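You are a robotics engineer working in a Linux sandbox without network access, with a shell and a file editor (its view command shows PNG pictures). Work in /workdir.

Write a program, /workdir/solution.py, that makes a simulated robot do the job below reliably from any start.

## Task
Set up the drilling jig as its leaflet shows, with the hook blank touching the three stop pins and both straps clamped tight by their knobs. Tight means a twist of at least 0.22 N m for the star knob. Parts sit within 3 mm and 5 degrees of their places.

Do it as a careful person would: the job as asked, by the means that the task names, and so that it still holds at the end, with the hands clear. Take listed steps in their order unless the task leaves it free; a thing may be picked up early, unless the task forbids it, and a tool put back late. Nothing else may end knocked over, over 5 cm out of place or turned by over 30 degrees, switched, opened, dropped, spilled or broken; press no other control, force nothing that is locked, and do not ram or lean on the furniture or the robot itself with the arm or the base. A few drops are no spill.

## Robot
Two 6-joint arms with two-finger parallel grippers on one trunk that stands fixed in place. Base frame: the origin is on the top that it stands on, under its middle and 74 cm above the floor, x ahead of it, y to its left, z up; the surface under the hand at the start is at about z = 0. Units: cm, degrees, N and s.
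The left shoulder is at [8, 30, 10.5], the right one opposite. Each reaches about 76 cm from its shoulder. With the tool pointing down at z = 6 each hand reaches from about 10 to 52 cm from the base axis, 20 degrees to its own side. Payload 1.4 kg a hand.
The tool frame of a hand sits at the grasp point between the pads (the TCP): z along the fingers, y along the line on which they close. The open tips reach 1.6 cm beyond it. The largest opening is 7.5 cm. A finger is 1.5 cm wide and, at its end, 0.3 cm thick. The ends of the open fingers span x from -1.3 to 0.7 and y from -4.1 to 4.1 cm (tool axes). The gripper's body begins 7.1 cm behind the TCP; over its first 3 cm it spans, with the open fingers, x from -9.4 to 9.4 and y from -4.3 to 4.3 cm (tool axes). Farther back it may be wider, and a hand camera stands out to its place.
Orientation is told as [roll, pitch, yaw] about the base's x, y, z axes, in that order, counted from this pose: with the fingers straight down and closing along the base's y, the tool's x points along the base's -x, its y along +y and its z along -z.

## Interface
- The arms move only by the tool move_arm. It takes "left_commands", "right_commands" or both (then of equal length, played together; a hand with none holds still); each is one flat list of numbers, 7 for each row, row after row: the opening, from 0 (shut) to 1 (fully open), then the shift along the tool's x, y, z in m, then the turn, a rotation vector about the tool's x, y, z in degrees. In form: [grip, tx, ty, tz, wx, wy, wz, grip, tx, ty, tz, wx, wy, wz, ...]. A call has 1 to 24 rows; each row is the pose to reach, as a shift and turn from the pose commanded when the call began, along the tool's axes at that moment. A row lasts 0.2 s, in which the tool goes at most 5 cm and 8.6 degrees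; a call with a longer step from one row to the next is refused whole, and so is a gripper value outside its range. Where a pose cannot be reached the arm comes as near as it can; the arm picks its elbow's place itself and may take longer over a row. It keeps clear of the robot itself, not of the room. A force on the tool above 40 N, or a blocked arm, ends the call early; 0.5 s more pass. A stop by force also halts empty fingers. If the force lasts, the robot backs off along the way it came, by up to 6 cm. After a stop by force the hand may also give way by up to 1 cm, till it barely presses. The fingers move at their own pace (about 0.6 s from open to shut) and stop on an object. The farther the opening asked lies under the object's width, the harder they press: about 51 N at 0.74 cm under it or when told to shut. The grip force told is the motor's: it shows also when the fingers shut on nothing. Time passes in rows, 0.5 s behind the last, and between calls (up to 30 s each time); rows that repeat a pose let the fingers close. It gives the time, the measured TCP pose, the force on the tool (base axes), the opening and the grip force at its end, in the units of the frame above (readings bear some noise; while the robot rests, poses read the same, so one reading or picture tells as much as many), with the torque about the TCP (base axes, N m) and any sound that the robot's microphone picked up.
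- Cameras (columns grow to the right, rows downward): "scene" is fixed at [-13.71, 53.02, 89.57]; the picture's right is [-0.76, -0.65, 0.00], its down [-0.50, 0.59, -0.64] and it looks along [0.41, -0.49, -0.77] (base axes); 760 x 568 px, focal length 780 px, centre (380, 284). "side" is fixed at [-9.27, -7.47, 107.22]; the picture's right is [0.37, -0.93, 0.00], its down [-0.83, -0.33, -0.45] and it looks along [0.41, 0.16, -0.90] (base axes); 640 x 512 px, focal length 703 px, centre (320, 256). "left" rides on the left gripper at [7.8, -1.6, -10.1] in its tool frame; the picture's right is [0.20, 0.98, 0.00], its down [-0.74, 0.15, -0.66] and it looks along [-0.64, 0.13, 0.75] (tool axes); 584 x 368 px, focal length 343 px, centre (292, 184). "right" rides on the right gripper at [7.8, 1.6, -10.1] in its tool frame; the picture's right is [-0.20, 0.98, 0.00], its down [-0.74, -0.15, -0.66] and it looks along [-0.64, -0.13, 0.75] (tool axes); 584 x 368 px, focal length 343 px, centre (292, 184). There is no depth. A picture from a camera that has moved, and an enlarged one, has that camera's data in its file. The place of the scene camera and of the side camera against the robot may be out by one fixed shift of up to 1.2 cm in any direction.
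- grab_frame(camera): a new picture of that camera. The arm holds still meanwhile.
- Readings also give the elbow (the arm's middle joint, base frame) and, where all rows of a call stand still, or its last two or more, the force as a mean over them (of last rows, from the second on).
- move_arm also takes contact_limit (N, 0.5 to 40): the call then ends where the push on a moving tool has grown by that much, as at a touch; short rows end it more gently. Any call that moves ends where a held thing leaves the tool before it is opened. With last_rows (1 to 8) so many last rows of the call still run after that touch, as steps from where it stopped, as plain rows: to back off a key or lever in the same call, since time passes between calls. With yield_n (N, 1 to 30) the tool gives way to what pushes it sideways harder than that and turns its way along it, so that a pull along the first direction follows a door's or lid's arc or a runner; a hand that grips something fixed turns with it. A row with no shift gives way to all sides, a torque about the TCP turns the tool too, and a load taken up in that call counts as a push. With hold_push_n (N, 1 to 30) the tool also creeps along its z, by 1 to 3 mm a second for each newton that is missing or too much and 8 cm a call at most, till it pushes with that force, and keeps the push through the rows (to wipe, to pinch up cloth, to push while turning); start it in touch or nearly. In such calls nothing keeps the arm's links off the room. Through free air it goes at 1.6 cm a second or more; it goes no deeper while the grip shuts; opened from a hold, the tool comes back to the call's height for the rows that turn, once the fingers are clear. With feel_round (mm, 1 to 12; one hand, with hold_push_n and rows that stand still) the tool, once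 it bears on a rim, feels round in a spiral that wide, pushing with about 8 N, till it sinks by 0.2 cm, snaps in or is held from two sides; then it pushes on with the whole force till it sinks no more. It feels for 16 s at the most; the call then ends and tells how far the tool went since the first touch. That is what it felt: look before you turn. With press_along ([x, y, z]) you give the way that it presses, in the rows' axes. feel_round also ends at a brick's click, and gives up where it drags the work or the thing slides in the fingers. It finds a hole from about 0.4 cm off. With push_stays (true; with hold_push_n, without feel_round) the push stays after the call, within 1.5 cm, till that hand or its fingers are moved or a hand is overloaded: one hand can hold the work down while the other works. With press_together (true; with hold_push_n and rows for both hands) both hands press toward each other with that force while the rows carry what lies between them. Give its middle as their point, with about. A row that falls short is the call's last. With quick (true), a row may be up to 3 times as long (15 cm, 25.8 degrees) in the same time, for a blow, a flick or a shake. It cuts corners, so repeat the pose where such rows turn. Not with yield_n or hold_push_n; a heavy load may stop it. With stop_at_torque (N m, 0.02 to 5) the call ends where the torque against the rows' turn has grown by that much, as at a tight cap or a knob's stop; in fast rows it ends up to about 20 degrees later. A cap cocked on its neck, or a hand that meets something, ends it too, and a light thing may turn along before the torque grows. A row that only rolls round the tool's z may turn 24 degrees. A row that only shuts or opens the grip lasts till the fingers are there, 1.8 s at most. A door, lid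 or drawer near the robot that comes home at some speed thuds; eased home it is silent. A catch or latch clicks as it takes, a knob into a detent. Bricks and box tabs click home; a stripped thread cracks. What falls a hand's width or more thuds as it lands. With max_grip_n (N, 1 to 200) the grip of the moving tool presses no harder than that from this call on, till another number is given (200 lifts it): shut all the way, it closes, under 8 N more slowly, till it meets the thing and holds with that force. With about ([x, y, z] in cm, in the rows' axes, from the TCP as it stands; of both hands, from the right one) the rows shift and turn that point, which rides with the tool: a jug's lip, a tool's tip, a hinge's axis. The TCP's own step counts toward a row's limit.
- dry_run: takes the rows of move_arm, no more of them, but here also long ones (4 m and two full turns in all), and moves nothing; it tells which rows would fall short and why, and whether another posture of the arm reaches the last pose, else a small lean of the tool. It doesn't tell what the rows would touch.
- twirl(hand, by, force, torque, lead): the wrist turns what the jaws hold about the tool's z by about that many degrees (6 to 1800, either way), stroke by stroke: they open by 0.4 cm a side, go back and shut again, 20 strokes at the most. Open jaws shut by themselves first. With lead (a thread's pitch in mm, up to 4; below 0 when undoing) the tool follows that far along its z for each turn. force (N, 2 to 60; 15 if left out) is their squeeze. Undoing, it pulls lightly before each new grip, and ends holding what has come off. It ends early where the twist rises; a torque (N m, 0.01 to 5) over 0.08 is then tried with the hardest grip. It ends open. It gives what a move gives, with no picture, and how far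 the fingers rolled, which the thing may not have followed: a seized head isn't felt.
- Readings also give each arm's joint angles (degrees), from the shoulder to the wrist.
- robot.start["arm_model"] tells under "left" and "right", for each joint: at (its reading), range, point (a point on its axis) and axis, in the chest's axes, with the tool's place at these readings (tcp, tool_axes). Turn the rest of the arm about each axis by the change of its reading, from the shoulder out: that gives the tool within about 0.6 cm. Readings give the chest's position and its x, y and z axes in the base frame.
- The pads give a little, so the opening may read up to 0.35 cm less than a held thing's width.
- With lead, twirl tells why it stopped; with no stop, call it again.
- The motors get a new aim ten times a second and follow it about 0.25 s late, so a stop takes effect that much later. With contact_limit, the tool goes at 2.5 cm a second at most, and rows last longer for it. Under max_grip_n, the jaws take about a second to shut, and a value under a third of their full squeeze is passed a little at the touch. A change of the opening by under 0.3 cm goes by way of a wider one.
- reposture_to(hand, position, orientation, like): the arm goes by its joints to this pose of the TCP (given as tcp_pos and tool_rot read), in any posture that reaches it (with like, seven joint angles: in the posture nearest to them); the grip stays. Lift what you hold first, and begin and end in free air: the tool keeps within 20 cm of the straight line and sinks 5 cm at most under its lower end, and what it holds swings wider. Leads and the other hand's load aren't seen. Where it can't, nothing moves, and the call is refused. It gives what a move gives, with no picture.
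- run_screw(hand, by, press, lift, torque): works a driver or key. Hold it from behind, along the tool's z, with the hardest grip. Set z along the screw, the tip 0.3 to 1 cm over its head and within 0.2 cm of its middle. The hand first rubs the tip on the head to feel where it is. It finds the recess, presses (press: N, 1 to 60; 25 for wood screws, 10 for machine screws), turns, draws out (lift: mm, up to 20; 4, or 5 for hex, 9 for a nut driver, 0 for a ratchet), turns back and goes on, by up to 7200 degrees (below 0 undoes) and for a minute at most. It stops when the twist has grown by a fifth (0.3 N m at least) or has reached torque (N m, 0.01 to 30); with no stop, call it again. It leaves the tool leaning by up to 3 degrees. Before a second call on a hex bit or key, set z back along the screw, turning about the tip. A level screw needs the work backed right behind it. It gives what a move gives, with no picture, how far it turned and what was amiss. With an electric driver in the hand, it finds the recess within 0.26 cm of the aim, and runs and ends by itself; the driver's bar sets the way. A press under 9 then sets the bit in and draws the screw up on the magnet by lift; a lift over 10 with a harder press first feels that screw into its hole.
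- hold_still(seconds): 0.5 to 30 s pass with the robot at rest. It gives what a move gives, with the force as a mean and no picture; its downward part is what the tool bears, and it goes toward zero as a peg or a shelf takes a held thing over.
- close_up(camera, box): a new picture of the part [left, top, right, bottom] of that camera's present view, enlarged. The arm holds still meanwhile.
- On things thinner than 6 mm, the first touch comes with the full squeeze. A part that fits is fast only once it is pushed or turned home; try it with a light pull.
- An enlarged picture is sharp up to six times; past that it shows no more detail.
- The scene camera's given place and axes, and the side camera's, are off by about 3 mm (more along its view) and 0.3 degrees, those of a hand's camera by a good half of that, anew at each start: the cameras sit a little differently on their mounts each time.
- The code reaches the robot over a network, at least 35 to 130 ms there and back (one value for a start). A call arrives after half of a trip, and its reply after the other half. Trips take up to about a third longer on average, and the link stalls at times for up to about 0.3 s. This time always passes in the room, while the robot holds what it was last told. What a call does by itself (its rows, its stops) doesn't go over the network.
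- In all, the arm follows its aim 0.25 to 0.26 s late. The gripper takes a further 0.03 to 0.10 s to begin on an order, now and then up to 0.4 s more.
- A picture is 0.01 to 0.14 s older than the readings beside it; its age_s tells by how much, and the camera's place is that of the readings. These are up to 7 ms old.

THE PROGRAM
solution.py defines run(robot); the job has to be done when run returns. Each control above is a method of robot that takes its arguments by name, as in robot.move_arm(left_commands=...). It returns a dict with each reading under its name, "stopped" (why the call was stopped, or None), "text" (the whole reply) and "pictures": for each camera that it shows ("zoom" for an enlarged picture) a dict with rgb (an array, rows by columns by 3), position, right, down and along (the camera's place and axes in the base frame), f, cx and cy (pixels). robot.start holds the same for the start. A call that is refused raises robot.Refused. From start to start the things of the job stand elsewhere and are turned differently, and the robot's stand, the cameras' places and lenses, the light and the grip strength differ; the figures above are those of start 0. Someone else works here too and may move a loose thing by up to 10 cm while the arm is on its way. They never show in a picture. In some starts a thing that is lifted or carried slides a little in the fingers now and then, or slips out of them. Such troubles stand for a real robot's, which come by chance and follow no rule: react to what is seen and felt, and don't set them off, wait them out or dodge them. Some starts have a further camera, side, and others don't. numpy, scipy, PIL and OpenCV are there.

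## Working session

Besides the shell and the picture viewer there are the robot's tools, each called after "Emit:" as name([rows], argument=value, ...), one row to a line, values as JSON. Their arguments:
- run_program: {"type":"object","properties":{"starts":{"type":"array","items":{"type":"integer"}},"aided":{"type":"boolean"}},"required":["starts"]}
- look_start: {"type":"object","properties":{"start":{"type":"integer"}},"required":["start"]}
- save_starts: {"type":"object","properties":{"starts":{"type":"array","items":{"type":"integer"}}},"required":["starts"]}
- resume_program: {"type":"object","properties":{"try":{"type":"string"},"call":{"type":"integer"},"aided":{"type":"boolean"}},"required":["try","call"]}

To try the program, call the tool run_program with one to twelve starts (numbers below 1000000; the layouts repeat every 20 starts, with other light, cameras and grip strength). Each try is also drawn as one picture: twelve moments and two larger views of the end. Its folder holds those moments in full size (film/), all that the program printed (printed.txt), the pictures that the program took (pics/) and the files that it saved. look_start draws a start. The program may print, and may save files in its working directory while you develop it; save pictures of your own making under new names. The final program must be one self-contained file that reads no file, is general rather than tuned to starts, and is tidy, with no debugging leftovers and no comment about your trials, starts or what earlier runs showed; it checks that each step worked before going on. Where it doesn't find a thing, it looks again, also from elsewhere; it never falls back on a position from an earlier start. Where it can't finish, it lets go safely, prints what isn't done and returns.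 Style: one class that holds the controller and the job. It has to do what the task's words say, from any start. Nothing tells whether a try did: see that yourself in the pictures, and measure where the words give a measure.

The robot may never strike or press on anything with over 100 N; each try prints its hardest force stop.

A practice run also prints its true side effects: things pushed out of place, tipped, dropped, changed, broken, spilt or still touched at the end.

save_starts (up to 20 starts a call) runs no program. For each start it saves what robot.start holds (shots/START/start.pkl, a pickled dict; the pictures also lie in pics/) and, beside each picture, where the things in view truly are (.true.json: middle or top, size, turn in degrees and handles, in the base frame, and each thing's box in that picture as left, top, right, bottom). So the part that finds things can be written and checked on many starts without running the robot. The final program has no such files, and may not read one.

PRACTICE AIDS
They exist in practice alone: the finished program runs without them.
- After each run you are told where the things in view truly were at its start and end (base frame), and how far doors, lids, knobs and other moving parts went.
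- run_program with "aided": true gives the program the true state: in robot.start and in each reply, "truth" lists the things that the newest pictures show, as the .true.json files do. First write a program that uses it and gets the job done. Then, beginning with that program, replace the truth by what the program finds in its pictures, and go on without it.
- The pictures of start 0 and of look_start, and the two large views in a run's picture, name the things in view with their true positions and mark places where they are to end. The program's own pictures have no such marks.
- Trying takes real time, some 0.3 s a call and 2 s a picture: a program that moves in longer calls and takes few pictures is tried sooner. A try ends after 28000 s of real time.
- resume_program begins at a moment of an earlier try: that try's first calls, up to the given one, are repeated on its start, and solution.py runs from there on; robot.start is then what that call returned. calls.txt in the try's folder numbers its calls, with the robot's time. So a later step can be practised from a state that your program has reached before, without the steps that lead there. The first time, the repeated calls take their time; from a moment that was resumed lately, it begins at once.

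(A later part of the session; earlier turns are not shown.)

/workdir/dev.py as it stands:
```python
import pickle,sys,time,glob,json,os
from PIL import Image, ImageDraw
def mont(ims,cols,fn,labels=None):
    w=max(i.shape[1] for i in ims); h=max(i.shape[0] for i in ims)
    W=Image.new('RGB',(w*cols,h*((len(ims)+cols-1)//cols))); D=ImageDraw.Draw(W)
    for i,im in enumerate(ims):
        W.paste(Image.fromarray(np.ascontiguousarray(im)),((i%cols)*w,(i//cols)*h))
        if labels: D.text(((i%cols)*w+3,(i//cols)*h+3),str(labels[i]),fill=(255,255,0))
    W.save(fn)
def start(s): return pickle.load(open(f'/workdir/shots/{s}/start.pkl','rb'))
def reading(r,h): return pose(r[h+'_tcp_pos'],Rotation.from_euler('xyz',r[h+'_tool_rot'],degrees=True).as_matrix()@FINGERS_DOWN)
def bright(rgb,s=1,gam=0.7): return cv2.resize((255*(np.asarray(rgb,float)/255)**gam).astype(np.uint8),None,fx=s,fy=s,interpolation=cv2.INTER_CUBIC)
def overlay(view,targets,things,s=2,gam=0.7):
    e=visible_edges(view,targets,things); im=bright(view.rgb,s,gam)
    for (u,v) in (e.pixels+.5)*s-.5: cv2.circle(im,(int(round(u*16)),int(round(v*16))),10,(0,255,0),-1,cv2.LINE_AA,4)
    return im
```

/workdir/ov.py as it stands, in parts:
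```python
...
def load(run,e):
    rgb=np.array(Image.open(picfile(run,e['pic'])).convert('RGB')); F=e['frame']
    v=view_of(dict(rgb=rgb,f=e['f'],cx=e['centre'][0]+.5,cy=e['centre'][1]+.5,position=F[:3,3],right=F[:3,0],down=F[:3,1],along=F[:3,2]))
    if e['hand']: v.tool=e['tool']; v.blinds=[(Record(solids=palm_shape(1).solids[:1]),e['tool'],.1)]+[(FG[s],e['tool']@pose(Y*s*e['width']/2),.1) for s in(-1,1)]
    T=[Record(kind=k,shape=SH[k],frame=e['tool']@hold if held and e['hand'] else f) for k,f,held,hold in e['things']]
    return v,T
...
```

```bash
cd /workdir && cat exp2.py t10.py t11.py t12.py; ls runs/006_start0; head -c 1500 runs/006_start0/printed.txt; head -20 runs/008_start0/calls.txt | cut -c1-200
```

```text
def survey(j):
    for arm in j.arms: j.calibrate_camera(arm); print('mount',f2(step_between(camera_mount(arm.side),arm.mount)))
    for arm in j.arms: j.look(arm)
def run(robot):
    R=Rob(robot); j=Dev(R); world_from_truth(j,R.truth)
    try:
        survey(j)
        for num,(k,g) in enumerate(goals(j)[:5]):
            c=[t for t in j.things if t.kind==k and not t.placed]; th=min(c,key=lambda t:t.frame[1,3]); grip=GRIPS[k]
            leg=j.plan(th,g); arm=leg.arm; j.say('==',k,arm.hand,leg.grasp.lean,'%.1f'%leg.cost,leg.final)
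            j.pick(leg,th); j.say('picked',f2(th.hold[:3,3]),j.true_of(th))
            if k=='blank': g=g@pose((0.25,-0.25,0))
            g=g@flat_pose(0,0,0,leg.put.spin); entry=lifted(g,grip.depth)
            j.travel(arm,lifted(entry,1.0)@inverse(th.hold))
            off=np.r_[[0,0.2,-0.3,0,0][num]*np.array([.7,.7,0]),0,0,0]
            j.hover(arm,nudged(lifted(entry,0.35),off))
            def st(tag): j.say(tag,f2(step_between(g,j.tool(arm)@th.hold)),'F',arm.force,arm.torque,arm.width)
            st('hover')
            j.shift(arm,nudged(lifted(entry,-0.5),off)@inverse(th.hold),pace=0.3,free=False); st('entered')
            j.watch(arm); st('seen')
            if grip.depth and (j.tool(arm)@th.hold)[2,3]>entry[2,3]-0.25:
                j.press(arm,10,feel_round=4); st('felt'); j.watch(arm); st('seen')
            elif grip.depth:
                j.shift(arm,lifted(j.tool(arm),-(grip.depth-0.5+0.5)),pace=0.4,free=False); st('down'); j.watch(arm); st('seen')
            if k=='blank':
                for d in ((-.25,0,0),(-.25,0,0),(0,.25,0),(0,.25,0)):
                    j.shift(arm,nudged(j.tool(arm),np.r_[d,0,0,0]),pace=0.2,free=False); j.watch(arm); st('push')
            j.let_go(arm); j.look(arm,[(th,spread((.2,.2,.1),2))]); j.say('result',f2(step_between(g,th.frame)),j.true_of(th)); th.placed=True
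    except Exception: traceback.print_exc(file=sys.stdout)
    j.dump()
import sys
import glob,sys
exec(''.join(open(f).read() for f in sorted(glob.glob('src/*.py'))+['dev.py']))
L=pickle.load(open(f'runs/{sys.argv[1]}/log.pkl','rb')); a,b=int(sys.argv[2]),int(sys.argv[3])
np.set_printoptions(precision=2,suppress=True,linewidth=200,floatmode='fixed',sign=' ')
prev=None
for e in L:
    if not a<=e['n']<=b: continue
    ch=linkage(e['hand'],e['posture']); J=error_effects(ch)[:,:6]; d=step_between(ch.tool,e['tool']); q=np.linalg.solve(J,d)
    if prev is None: q0=q; d0=d
    print(e['n'],e['pic'],'dq',e['posture']-(prev['posture'] if prev else e['posture']),'res',q-q0,'cart',d-d0); prev=e
import glob,sys
exec(''.join(open(f).read() for f in sorted(glob.glob('src/*.py'))+['dev.py']))
L=pickle.load(open(f'runs/{sys.argv[1]}/log.pkl','rb'))
np.set_printoptions(precision=2,suppress=True,linewidth=200,floatmode='fixed',sign=' ')
h=sys.argv[2]; prev=None
for tag,Q,r in L:
    q=posture_for(h,reading(r,h))
    if tag==sys.argv[3] and prev is not None: print('daim',Q[h]-prev[0],'dq',q-prev[1],'lag',Q[h]-q)
    prev=(Q[h],q)
import glob,sys
exec(''.join(open(f).read() for f in sorted(glob.glob('src/*.py'))+['dev.py']))
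np.set_printoptions(precision=2,suppress=True,linewidth=200,floatmode='fixed',sign=' ')
for run in ('006_start0','006_start3','006_start4'):
  L=pickle.load(open(f'runs/{run}/log.pkl','rb'))
  for h in ('left','right'):
    for k in '01':
        A=[];B=[];D=[];prev=None
        for tag,Q,r in L:
            q=posture_for(h,reading(r,h))
            if tag in('sweep'+k,'rand'+k):
                ch=linkage(h,q); J=np.c_[np.cross(ch.axes,ch.tool[:3,3]-ch.points)/100,ch.axes]
                A.append(Q[h]-q); B.append(-J@np.r_[r[h+'_wrist_force'],r[h+'_wrist_torque']]); D.append(q-prev)
            prev=q
        A,B,D=map(np.array,(A,B,D))
        fit_=[np.polyfit(B[:,j],A[:,j],1) for j in range(6)]
        res=np.array([A[:,j]-np.polyval(fit_[j],B[:,j]) for j in range(6)]).T
        print(run,h,k,'q',q.round(),'deg/Nm',np.array([f[0] for f in fit_]),'off',np.array([f[1] for f in fit_]),'res',res.std(0))
        print('      tau+',np.array([np.median(B[D[:,j]>.2,j]) for j in range(6)]),'tau-',np.array([np.median(B[D[:,j]<-.2,j]) for j in range(6)]),'lag+',np.array([np.median(A[D[:,j]>.2,j]) for j in range(6)]),'lag-',np.array([np.median(A[D[:,j]<-.2,j]) for j in range(6)]))
calls.txt
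film
film.png
log.pkl
pics
printed.txt
solution.py
1 0.5 s grab_frame
2 0.6 s grab_frame
3 0.8 s grab_frame
4 2.0 s grab_frame
5 7.6 s move_arm
6 11.1 s move_arm
7 11.2 s grab_frame
8 12.3 s move_arm
9 12.4 s grab_frame
10 13.7 s move_arm
11 13.8 s grab_frame
12 14.9 s move_arm
13 15.0 s grab_frame
14 16.4 s move_arm
15 16.5 s grab_frame
16 21.2 s move_arm
17 21.3 s grab_frame
18 22.4 s move_arm
19 23.2 s move_arm
20 24.0 s move_arm
```

```bash
cd /workdir && tail -45 runs/006_start0/solution.py; python3 t12.py; python3 t11.py 006_start3 left sweep0 | head -50; python3 - <<'E'
import pickle,collections
L=pickle.load(open('/workdir/runs/006_start0/log.pkl','rb')); print(collections.Counter(t for t,_,_ in L)); print(L[5][2].keys())
E
```

```text
    out, side = np.array([np.cos(swing), np.sin(swing), 0]), np.array([-np.sin(swing), np.cos(swing), 0])
    slope, dip = shoulder + elbow - np.radians(ELBOW_BEND), shoulder + elbow + pitch - np.pi
    points = [ARM_FOOT[hand], ARM_FOOT[hand] + 2.0 * out]
    points.append(points[1] + UPPER_ARM * (out * np.sin(shoulder) + Z * np.cos(shoulder)))
    points.append(points[2] + FOREARM * (out * np.sin(slope) + Z * np.cos(slope)))
    hinge = out * np.cos(dip) - Z * np.sin(dip)
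    drop = cross(side, hinge)
    wrist = points[3] + WRIST_DROP * drop
    along = drop * np.cos(yaw) + side * np.sin(yaw)
    ahead = -hinge * np.cos(roll) - cross(along, hinge) * np.sin(roll)
    tool = pose(wrist + TOOL_ASIDE * ahead + TOOL_LENGTH * along, np.array([ahead, cross(along, ahead), along]).T)
    return Record(tool=tool, points=np.array(points + [wrist, wrist]), axes=np.array([Z, side, side, side, hinge, along]))


def slack_of(posture):
    """How many degrees the posture keeps from the nearest joint limit."""
    return -90.0 if posture is None else min((posture - JOINT_LOW).min(), (JOINT_HIGH - posture).min())


def joint_effects(chain):
    """The tool's shift and turn for one degree of each joint, as columns."""
    return np.c_[np.radians(np.cross(chain.axes, chain.tool[:3, 3] - chain.points)), chain.axes].T
import pickle
def reading(r,h): return pose(r[h+'_tcp_pos'],Rotation.from_euler('xyz',r[h+'_tool_rot'],degrees=True).as_matrix()@FINGERS_DOWN)
def run(robot):
    L=[]; rng=np.random.default_rng(0)
    cmd={h:reading(robot.start,h) for h in ARM_FOOT}
    def go(Q,tag):
        rows={h:[] for h in Q}; q0={h:posture_for(h,cmd[h]) for h in Q}
        n=int(max(np.abs(Q[h]-q0[h]).max() for h in Q)//4)+1
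        for h in Q:
            for i in range(1,n+1):
                T=linkage(h,q0[h]+(Q[h]-q0[h])*i/n).tool; D=inverse(cmd[h])@T
                rows[h]+=[1.,*(D[:3,3]/100),*turn_vector(D)]
            cmd[h]=T
        r=robot.move_arm(left_commands=[float(x) for x in rows['left']],right_commands=[float(x) for x in rows['right']]); L.append((tag,Q,r))
    for k,(x,z) in enumerate([(30,9),(45,8)]):
        Q0={h:posture_for(h,pose((x,ARM_FOOT[h][1]*0.8,z),FINGERS_DOWN)) for h in ARM_FOOT}
        go(Q0,'go')
        s=np.array([1,-1,1,1,1,1.])
        for a in list(np.arange(0,1.5,.15))+list(np.arange(1.5,-1.5,-.15))+list(np.arange(-1.5,1.51,.15)):
            go({h:Q0[h]+a*s for h in Q0},'sweep%d'%k)
        for i in range(30):
            go({h:Q0[h]+rng.normal(size=6)*0.8 for h in Q0},'rand%d'%k)
    pickle.dump(L,open('log.pkl','wb'))
006_start0 left 0 q [-8.00 39.00 63.00 78.00  1.00 -8.00] deg/Nm [ 0.37 -0.50  0.21  0.26  1.58  1.81] off [-0.05 -0.07 -0.04 -0.05  0.09 -0.06] res [ 0.18  0.34  0.25  0.26  0.29  0.21]
      tau+ [ 0.09 -0.31  0.91  0.18  0.09  0.03] tau- [-0.08  0.15 -1.17 -0.19 -0.04 -0.05] lag+ [ 0.06  0.27  0.29  0.14  0.35  0.18] lag- [-0.17 -0.45 -0.33 -0.30 -0.26 -0.27]
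006_start0 left 1 q [-8.00 39.00 63.00 78.00  1.00 -8.00] deg/Nm [ 0.43 -0.37  0.09  0.11  1.51  2.63] off [ 0.01  0.00 -0.42  0.19  0.08  0.00] res [ 0.16  0.50  0.34  0.30  0.25  0.20]
      tau+ [ 0.14 -0.63  0.98  0.02  0.10  0.07] tau- [-0.23  0.29 -0.96  0.22 -0.13 -0.05] lag+ [ 0.13  0.52 -0.43  0.34  0.29  0.21] lag- [-0.12 -0.73 -0.40  0.12 -0.28 -0.20]
006_start0 right 0 q [  7.00  39.00  62.00  80.00   0.00   8.00] deg/Nm [ 0.59 -0.49  0.23  0.26  1.33  2.29] off [ 0.07 -0.13  0.04 -0.04  0.04  0.13] res [ 0.22  0.38  0.24  0.25  0.24  0.25]
      tau+ [ 0.25 -0.27  0.82 -0.25  0.09  0.05] tau- [-0.13  0.18 -1.03 -0.19 -0.06 -0.06] lag+ [ 0.16  0.27  0.23  0.12  0.30  0.23] lag- [-0.09 -0.40 -0.24 -0.23 -0.21 -0.14]
006_start0 right 1 q [  7.00  39.00  62.00  80.00   0.00   8.00] deg/Nm [ 0.46 -0.25  0.11  0.10  1.26  2.50] off [-0.02 -0.25  0.20 -0.08  0.02  0.06] res [ 0.18  0.54  0.50  0.34  0.29  0.27]
      tau+ [ 0.28 -0.35  1.10  0.35  0.03  0.04] tau- [-0.12  0.25 -1.48  0.22 -0.04 -0.06] lag+ [ 0.13  0.32  0.42 -0.13  0.31  0.20] lag- [-0.20 -0.95  0.09 -0.21 -0.24 -0.28]
006_start3 left 0 q [-8.00 39.00 63.00 78.00  1.00 -8.00] deg/Nm [ 0.51 -0.64  0.25  0.20  1.53  2.34] off [ 0.02 -0.13 -0.06  0.05  0.09  0.02] res [ 0.16  0.35  0.20  0.22  0.29  0.20]
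      tau+ [ 0.15 -0.29  0.62  0.16 -0.01  0.05] tau- [-0.15  0.16 -0.94 -0.05 -0.07 -0.05] lag+ [ 0.12  0.31  0.12  0.22  0.31  0.19] lag- [-0.19 -0.41 -0.34 -0.17 -0.25 -0.18]
006_start3 left 1 q [-8.00 39.00 63.00 78.00  1.00 -8.00] deg/Nm [ 0.30 -0.34  0.14  0.08  1.32  2.31] off [ 0.01  0.03 -0.37  0.20  0.06  0.03] res [ 0.16  0.57  0.28  0.22  0.30  0.21]
      tau+ [ 0.27 -0.62  1.06  0.65  0.03  0.05] tau- [-0.07  0.41 -1.12 -0.42 -0.07 -0.06] lag+ [ 0.18  0.72 -0.17  0.23  0.26  0.23] lag- [-0.16 -0.68 -0.49  0.10 -0.27 -0.25]
006_start3 right 0 q [  7.00  38.00  63.00  79.00   1.00   8.00] deg/Nm [ 0.34 -0.51  0.32  0.27  1.46  2.38] off [-0.03 -0.13  0.06 -0.13  0.01  0.01] res [ 0.15  0.37  0.22  0.23  0.23  0.22]
      tau+ [ 0.12 -0.09  0.81  0.43  0.10  0.07] tau- [-0.18  0.19 -0.95 -0.23 -0.11 -0.04] lag+ [ 0.06  0.29  0.30  0.11  0.33  0.16] lag- [-0.15 -0.48 -0.27 -0.37 -0.12 -0.20]
006_start3 right 1 q [  7.00  38.00  63.00  79.00   1.00   8.00] deg/Nm [ 0.41 -0.23  0.11  0.12  1.00  2.08] off [-0.06 -0.25  0.18 -0.18  0.03  0.01] res [ 0.15  0.47  0.24  0.33  0.27  0.25]
      tau+ [ 0.26 -0.20  0.95  0.48  0.04  0.01] tau- [-0.12 -0.05 -1.28  0.13 -0.02 -0.06] lag+ [ 0.14  0.25  0.18 -0.13  0.29  0.22] lag- [-0.27 -0.69  0.21 -0.45 -0.24 -0.25]
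006_start4 left 0 q [-8.00 39.00 63.00 78.00  1.00 -9.00] deg/Nm [ 0.53 -0.51  0.28  0.29  1.03  1.73] off [-0.03 -0.17 -0.02 -0.02  0.11  0.03] res [ 0.18  0.36  0.25  0.23  0.22  0.22]
      tau+ [ 0.18 -0.25  0.81  0.23  0.09  0.05] tau- [-0.16  0.03 -1.29 -0.34 -0.09 -0.06] lag+ [ 0.19  0.20  0.22  0.25  0.24  0.25] lag- [-0.26 -0.47 -0.33 -0.25 -0.11 -0.16]
006_start4 left 1 q [-8.00 39.00 63.00 78.00  1.00 -9.00] deg/Nm [ 0.50 -0.14  0.06  0.15  1.30  2.71] off [ 0.02 -0.12 -0.27  0.10  0.08  0.09] res [ 0.18  0.54  0.27  0.24  0.25  0.22]
      tau+ [ 0.22 -0.45  1.21  0.27  0.04  0.04] tau- [-0.17  0.07 -1.09 -0.64 -0.09 -0.08] lag+ [ 0.18  0.66 -0.20  0.20  0.28  0.31] lag- [-0.22 -0.71 -0.58 -0.10 -0.18 -0.17]
006_start4 right 0 q [  7.00  38.00  63.00  79.00   1.00   8.00] deg/Nm [ 0.56 -0.47  0.25  0.27  1.12  2.15] off [ 0.00 -0.01 -0.08  0.03  0.03  0.05] res [ 0.16  0.36  0.26  0.19  0.28  0.23]
      tau+ [ 0.13 -0.31  0.89  0.31  0.14  0.04] tau- [-0.14  0.13 -1.18 -0.21 -0.06 -0.07] lag+ [ 0.18  0.38  0.19  0.23  0.31  0.26] lag- [-0.18 -0.35 -0.39 -0.12 -0.20 -0.21]
006_start4 right 1 q [  7.00  38.00  63.00  79.00   1.00   8.00] deg/Nm [ 0.42 -0.29  0.09  0.12  1.70  2.39] off [-0.03 -0.09 -0.09  0.07  0.02  0.01] res [ 0.16  0.48  0.29  0.20  0.29  0.25]
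      tau+ [ 0.11 -0.54  1.30  0.21  0.04  0.06] tau- [-0.20  0.42 -1.11 -0.10 -0.06 -0.05] lag+ [ 0.13  0.48  0.09  0.04  0.28  0.16] lag- [-0.26 -0.74 -0.28  0.02 -0.33 -0.21]
daim [ 0.00  0.00  0.00  0.00  0.00  0.00] dq [ 0.00  0.04  0.05  0.01 -0.02  0.10] lag [-0.29 -0.71  0.41 -0.13  0.39 -0.49]
daim [ 0.15 -0.15  0.15  0.15  0.15  0.15] dq [ 0.01 -0.46  0.36  0.12  0.10 -0.09] lag [-0.15 -0.40  0.20 -0.09  0.45 -0.25]
daim [ 0.15 -0.15  0.15  0.15  0.15  0.15] dq [ 0.12  0.00  0.06  0.09  0.28  0.12] lag [-0.12 -0.56  0.29 -0.04  0.32 -0.22]
daim [ 0.15 -0.15  0.15  0.15  0.15  0.15] dq [ 0.08 -0.19  0.25 -0.06 -0.00 -0.02] lag [-0.05 -0.52  0.19  0.18  0.47 -0.05]
daim [ 0.15 -0.15  0.15  0.15  0.15  0.15] dq [ 0.01 -0.08  0.16  0.00  0.39  0.01] lag [ 0.09 -0.59  0.18  0.32  0.23  0.09]
daim [ 0.15 -0.15  0.15  0.15  0.15  0.15] dq [ 0.07 -0.35  0.08  0.17  0.02  0.07] lag [ 0.17 -0.39  0.25  0.30  0.36  0.17]
daim [ 0.15 -0.15  0.15  0.15  0.15  0.15] dq [ 0.22 -0.00  0.10  0.19 -0.06  0.12] lag [ 0.10 -0.54  0.30  0.26  0.57  0.20]
daim [ 0.15 -0.15  0.15  0.15  0.15  0.15] dq [ 0.15 -0.28  0.35  0.03 -0.02  0.15] lag [ 0.11 -0.41  0.10  0.38  0.73  0.20]
daim [ 0.15 -0.15  0.15  0.15  0.15  0.15] dq [ 0.10 -0.13  0.21  0.11  0.47  0.10] lag [ 0.16 -0.42  0.04  0.42  0.41  0.26]
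daim [ 0.15 -0.15  0.15  0.15  0.15  0.15] dq [ 0.15 -0.08  0.02  0.16 -0.02  0.15] lag [ 0.16 -0.49  0.17  0.40  0.57  0.26]
daim [ 0.15 -0.15  0.15  0.15  0.15  0.15] dq [ 0.32 -0.15  0.14  0.01  0.00  0.22] lag [-0.01 -0.49  0.18  0.54  0.72  0.19]
daim [-0.15  0.15 -0.15 -0.15 -0.15 -0.15] dq [-0.13 -0.04  0.06 -0.03 -0.00 -0.03] lag [-0.03 -0.30 -0.03  0.42  0.57  0.07]
daim [-0.15  0.15 -0.15 -0.15 -0.15 -0.15] dq [-0.15 -0.02  0.12 -0.09 -0.00 -0.05] lag [-0.03 -0.13 -0.30  0.36  0.42 -0.03]
daim [-0.15  0.15 -0.15 -0.15 -0.15 -0.15] dq [-0.05  0.05 -0.06  0.00 -0.00 -0.05] lag [-0.13 -0.03 -0.39  0.21  0.27 -0.13]
daim [-0.15  0.15 -0.15 -0.15 -0.15 -0.15] dq [-0.17  0.02 -0.09 -0.03  0.02 -0.17] lag [-0.11  0.10 -0.45  0.09  0.11 -0.11]
daim [-0.15  0.15 -0.15 -0.15 -0.15 -0.15] dq [-0.09  0.03 -0.05 -0.09 -0.08 -0.09] lag [-0.16  0.22 -0.55  0.03  0.04 -0.16]
daim [-0.15  0.15 -0.15 -0.15 -0.15 -0.15] dq [-0.26 -0.05 -0.16 -0.08  0.05 -0.26] lag [-0.06  0.42 -0.54 -0.04 -0.17 -0.06]
daim [-0.15  0.15 -0.15 -0.15 -0.15 -0.15] dq [ 0.00  0.19 -0.31 -0.01 -0.18  0.10] lag [-0.21  0.38 -0.38 -0.18 -0.14 -0.31]
daim [-0.15  0.15 -0.15 -0.15 -0.15 -0.15] dq [-0.27  0.16 -0.21 -0.04  0.02 -0.27] lag [-0.09  0.37 -0.31 -0.29 -0.31 -0.19]
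daim [-0.15  0.15 -0.15 -0.15 -0.15 -0.15] dq [-0.14  0.21 -0.11 -0.22 -0.08 -0.04] lag [-0.11  0.31 -0.35 -0.22 -0.38 -0.30]
daim [-0.15  0.15 -0.15 -0.15 -0.15 -0.15] dq [-0.16  0.21 -0.22 -0.09  0.02 -0.16] lag [-0.10  0.25 -0.28 -0.28 -0.55 -0.30]
daim [-0.15  0.15 -0.15 -0.15 -0.15 -0.15] dq [-0.13  0.09 -0.08 -0.38 -0.33 -0.13] lag [-0.12  0.31 -0.35 -0.05 -0.37 -0.32]
daim [-0.15  0.15 -0.15 -0.15 -0.15 -0.15] dq [-0.10  0.09 -0.08 -0.01  0.00 -0.10] lag [-0.16  0.36 -0.42 -0.19 -0.52 -0.36]
daim [-0.15  0.15 -0.15 -0.15 -0.15 -0.15] dq [-0.31  0.33 -0.37 -0.07 -0.08 -0.21] lag [-0.00  0.19 -0.20 -0.26 -0.59 -0.30]
daim [-0.15  0.15 -0.15 -0.15 -0.15 -0.15] dq [ 0.06 -0.07  0.05 -0.36 -0.33  0.06] lag [-0.21  0.41 -0.40 -0.06 -0.41 -0.51]
daim [-0.15  0.15 -0.15 -0.15 -0.15 -0.15] dq [-0.36  0.07 -0.00 -0.17  0.02 -0.36] lag [-0.00  0.48 -0.54 -0.04 -0.59 -0.30]
daim [-0.15  0.15 -0.15 -0.15 -0.15 -0.15] dq [-0.20  0.31 -0.34  0.03  0.00 -0.20] lag [ 0.05  0.32 -0.35 -0.22 -0.74 -0.26]
daim [-0.15  0.15 -0.15 -0.15 -0.15 -0.15] dq [ 0.04  0.02 -0.02 -0.06 -0.70 -0.26] lag [-0.14  0.46 -0.48 -0.31 -0.19 -0.14]
daim [-0.15  0.15 -0.15 -0.15 -0.15 -0.15] dq [-0.08  0.22 -0.30 -0.14 -0.05  0.02] lag [-0.22  0.39 -0.34 -0.32 -0.28 -0.31]
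daim [-0.15  0.15 -0.15 -0.15 -0.15 -0.15] dq [-0.37  0.34 -0.17 -0.18  0.01 -0.37] lag [ 0.01  0.19 -0.31 -0.29 -0.44 -0.09]
daim [-0.15  0.15 -0.15 -0.15 -0.15 -0.15] dq [-0.11 -0.01 -0.08 -0.01  0.02 -0.11] lag [-0.03  0.35 -0.39 -0.43 -0.61 -0.13]
daim [ 0.15 -0.15  0.15  0.15  0.15  0.15] dq [ 0.09 -0.03  0.01  0.02 -0.00  0.09] lag [ 0.02  0.23 -0.25 -0.30 -0.46 -0.08]
daim [ 0.15 -0.15  0.15  0.15  0.15  0.15] dq [ 0.11  0.08 -0.07 -0.01 -0.00  0.01] lag [ 0.06 -0.01 -0.03 -0.14 -0.31  0.06]
daim [ 0.15 -0.15  0.15  0.15  0.15  0.15] dq [-0.05  0.02 -0.03  0.13  0.07  0.05] lag [ 0.27 -0.18  0.16 -0.12 -0.24  0.17]
daim [ 0.15 -0.15  0.15  0.15  0.15  0.15] dq [ 0.17 -0.12  0.12 -0.12 -0.08  0.07] lag [ 0.24 -0.21  0.19  0.15 -0.01  0.24]
daim [ 0.15 -0.15  0.15  0.15  0.15  0.15] dq [ 0.29 -0.08  0.32  0.20  0.10  0.19] lag [ 0.11 -0.27  0.02  0.09  0.04  0.21]
daim [ 0.15 -0.15  0.15  0.15  0.15  0.15] dq [ 0.17 -0.00  0.06  0.14 -0.05  0.17] lag [ 0.09 -0.42  0.11  0.10  0.23  0.19]
daim [ 0.15 -0.15  0.15  0.15  0.15  0.15] dq [ 0.18 -0.09  0.10 -0.01 -0.00  0.08] lag [ 0.07 -0.48  0.16  0.26  0.38  0.27]
daim [ 0.15 -0.15  0.15  0.15  0.15  0.15] dq [-0.06 -0.30  0.10  0.21  0.51 -0.06] lag [ 0.28 -0.33  0.21  0.20  0.02  0.48]
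daim [ 0.15 -0.15  0.15  0.15  0.15  0.15] dq [ 0.11 -0.24  0.30  0.04 -0.02  0.11] lag [ 0.32 -0.25  0.06  0.32  0.20  0.52]
daim [ 0.15 -0.15  0.15  0.15  0.15  0.15] dq [ 0.16  0.05 -0.01  0.37  0.01  0.06] lag [ 0.31 -0.45  0.22  0.10  0.34  0.61]
daim [ 0.15 -0.15  0.15  0.15  0.15  0.15] dq [ 0.28 -0.12  0.04  0.08  0.00  0.28] lag [ 0.18 -0.48  0.33  0.16  0.49  0.48]
daim [ 0.15 -0.15  0.15  0.15  0.15  0.15] dq [ 0.25 -0.11  0.31  0.07  0.35  0.35] lag [ 0.08 -0.52  0.17  0.24  0.28  0.27]
daim [ 0.15 -0.15  0.15  0.15  0.15  0.15] dq [ 0.23 -0.18  0.21  0.06 -0.02  0.33] lag [-0.00 -0.49  0.11  0.33  0.45  0.10]
daim [ 0.15 -0.15  0.15  0.15  0.15  0.15] dq [-0.03 -0.20  0.09  0.22  0.49 -0.03] lag [ 0.18 -0.44  0.17  0.26  0.11  0.28]
daim [ 0.15 -0.15  0.15  0.15  0.15  0.15] dq [ 0.10 -0.17  0.20  0.06 -0.02  0.10] lag [ 0.22 -0.42  0.12  0.34  0.28  0.32]
daim [ 0.15 -0.15  0.15  0.15  0.15  0.15] dq [ 0.19 -0.12  0.10  0.26  0.16  0.09] lag [ 0.18 -0.45  0.17  0.24  0.27  0.38]
daim [ 0.15 -0.15  0.15  0.15  0.15  0.15] dq [ 0.05 -0.11  0.20  0.00 -0.02  0.06] lag [ 0.28 -0.49  0.12  0.38  0.44  0.48]
daim [ 0.15 -0.15  0.15  0.15  0.15  0.15] dq [ 0.35 -0.24  0.05  0.19  0.01  0.35] lag [ 0.08 -0.41  0.22  0.35  0.59  0.27]
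daim [ 0.15 -0.15  0.15  0.15  0.15  0.15] dq [-0.01 -0.08  0.11  0.23  0.26  0.19] lag [ 0.24 -0.47  0.26  0.27  0.48  0.24]
Counter({'sweep0': 51, 'sweep1': 51, 'rand0': 30, 'rand1': 30, 'go': 2})
dict_keys(['stopped', 'text', 't', 'left_tcp_pos', 'left_tool_rot', 'left_wrist_force', 'left_wrist_torque', 'left_grip_width', 'left_finger_force', 'left_joint angles', 'left_elbow', 'right_tcp_pos', 'right_tool_rot', 'right_wrist_force', 'right_wrist_torque', 'right_grip_width', 'right_finger_force', 'right_joint angles', 'right_elbow', "left joints allow a turn about the tool's z of", "right joints allow a turn about the tool's z of", 'chest position', 'chest axes', 'pictures'])
```

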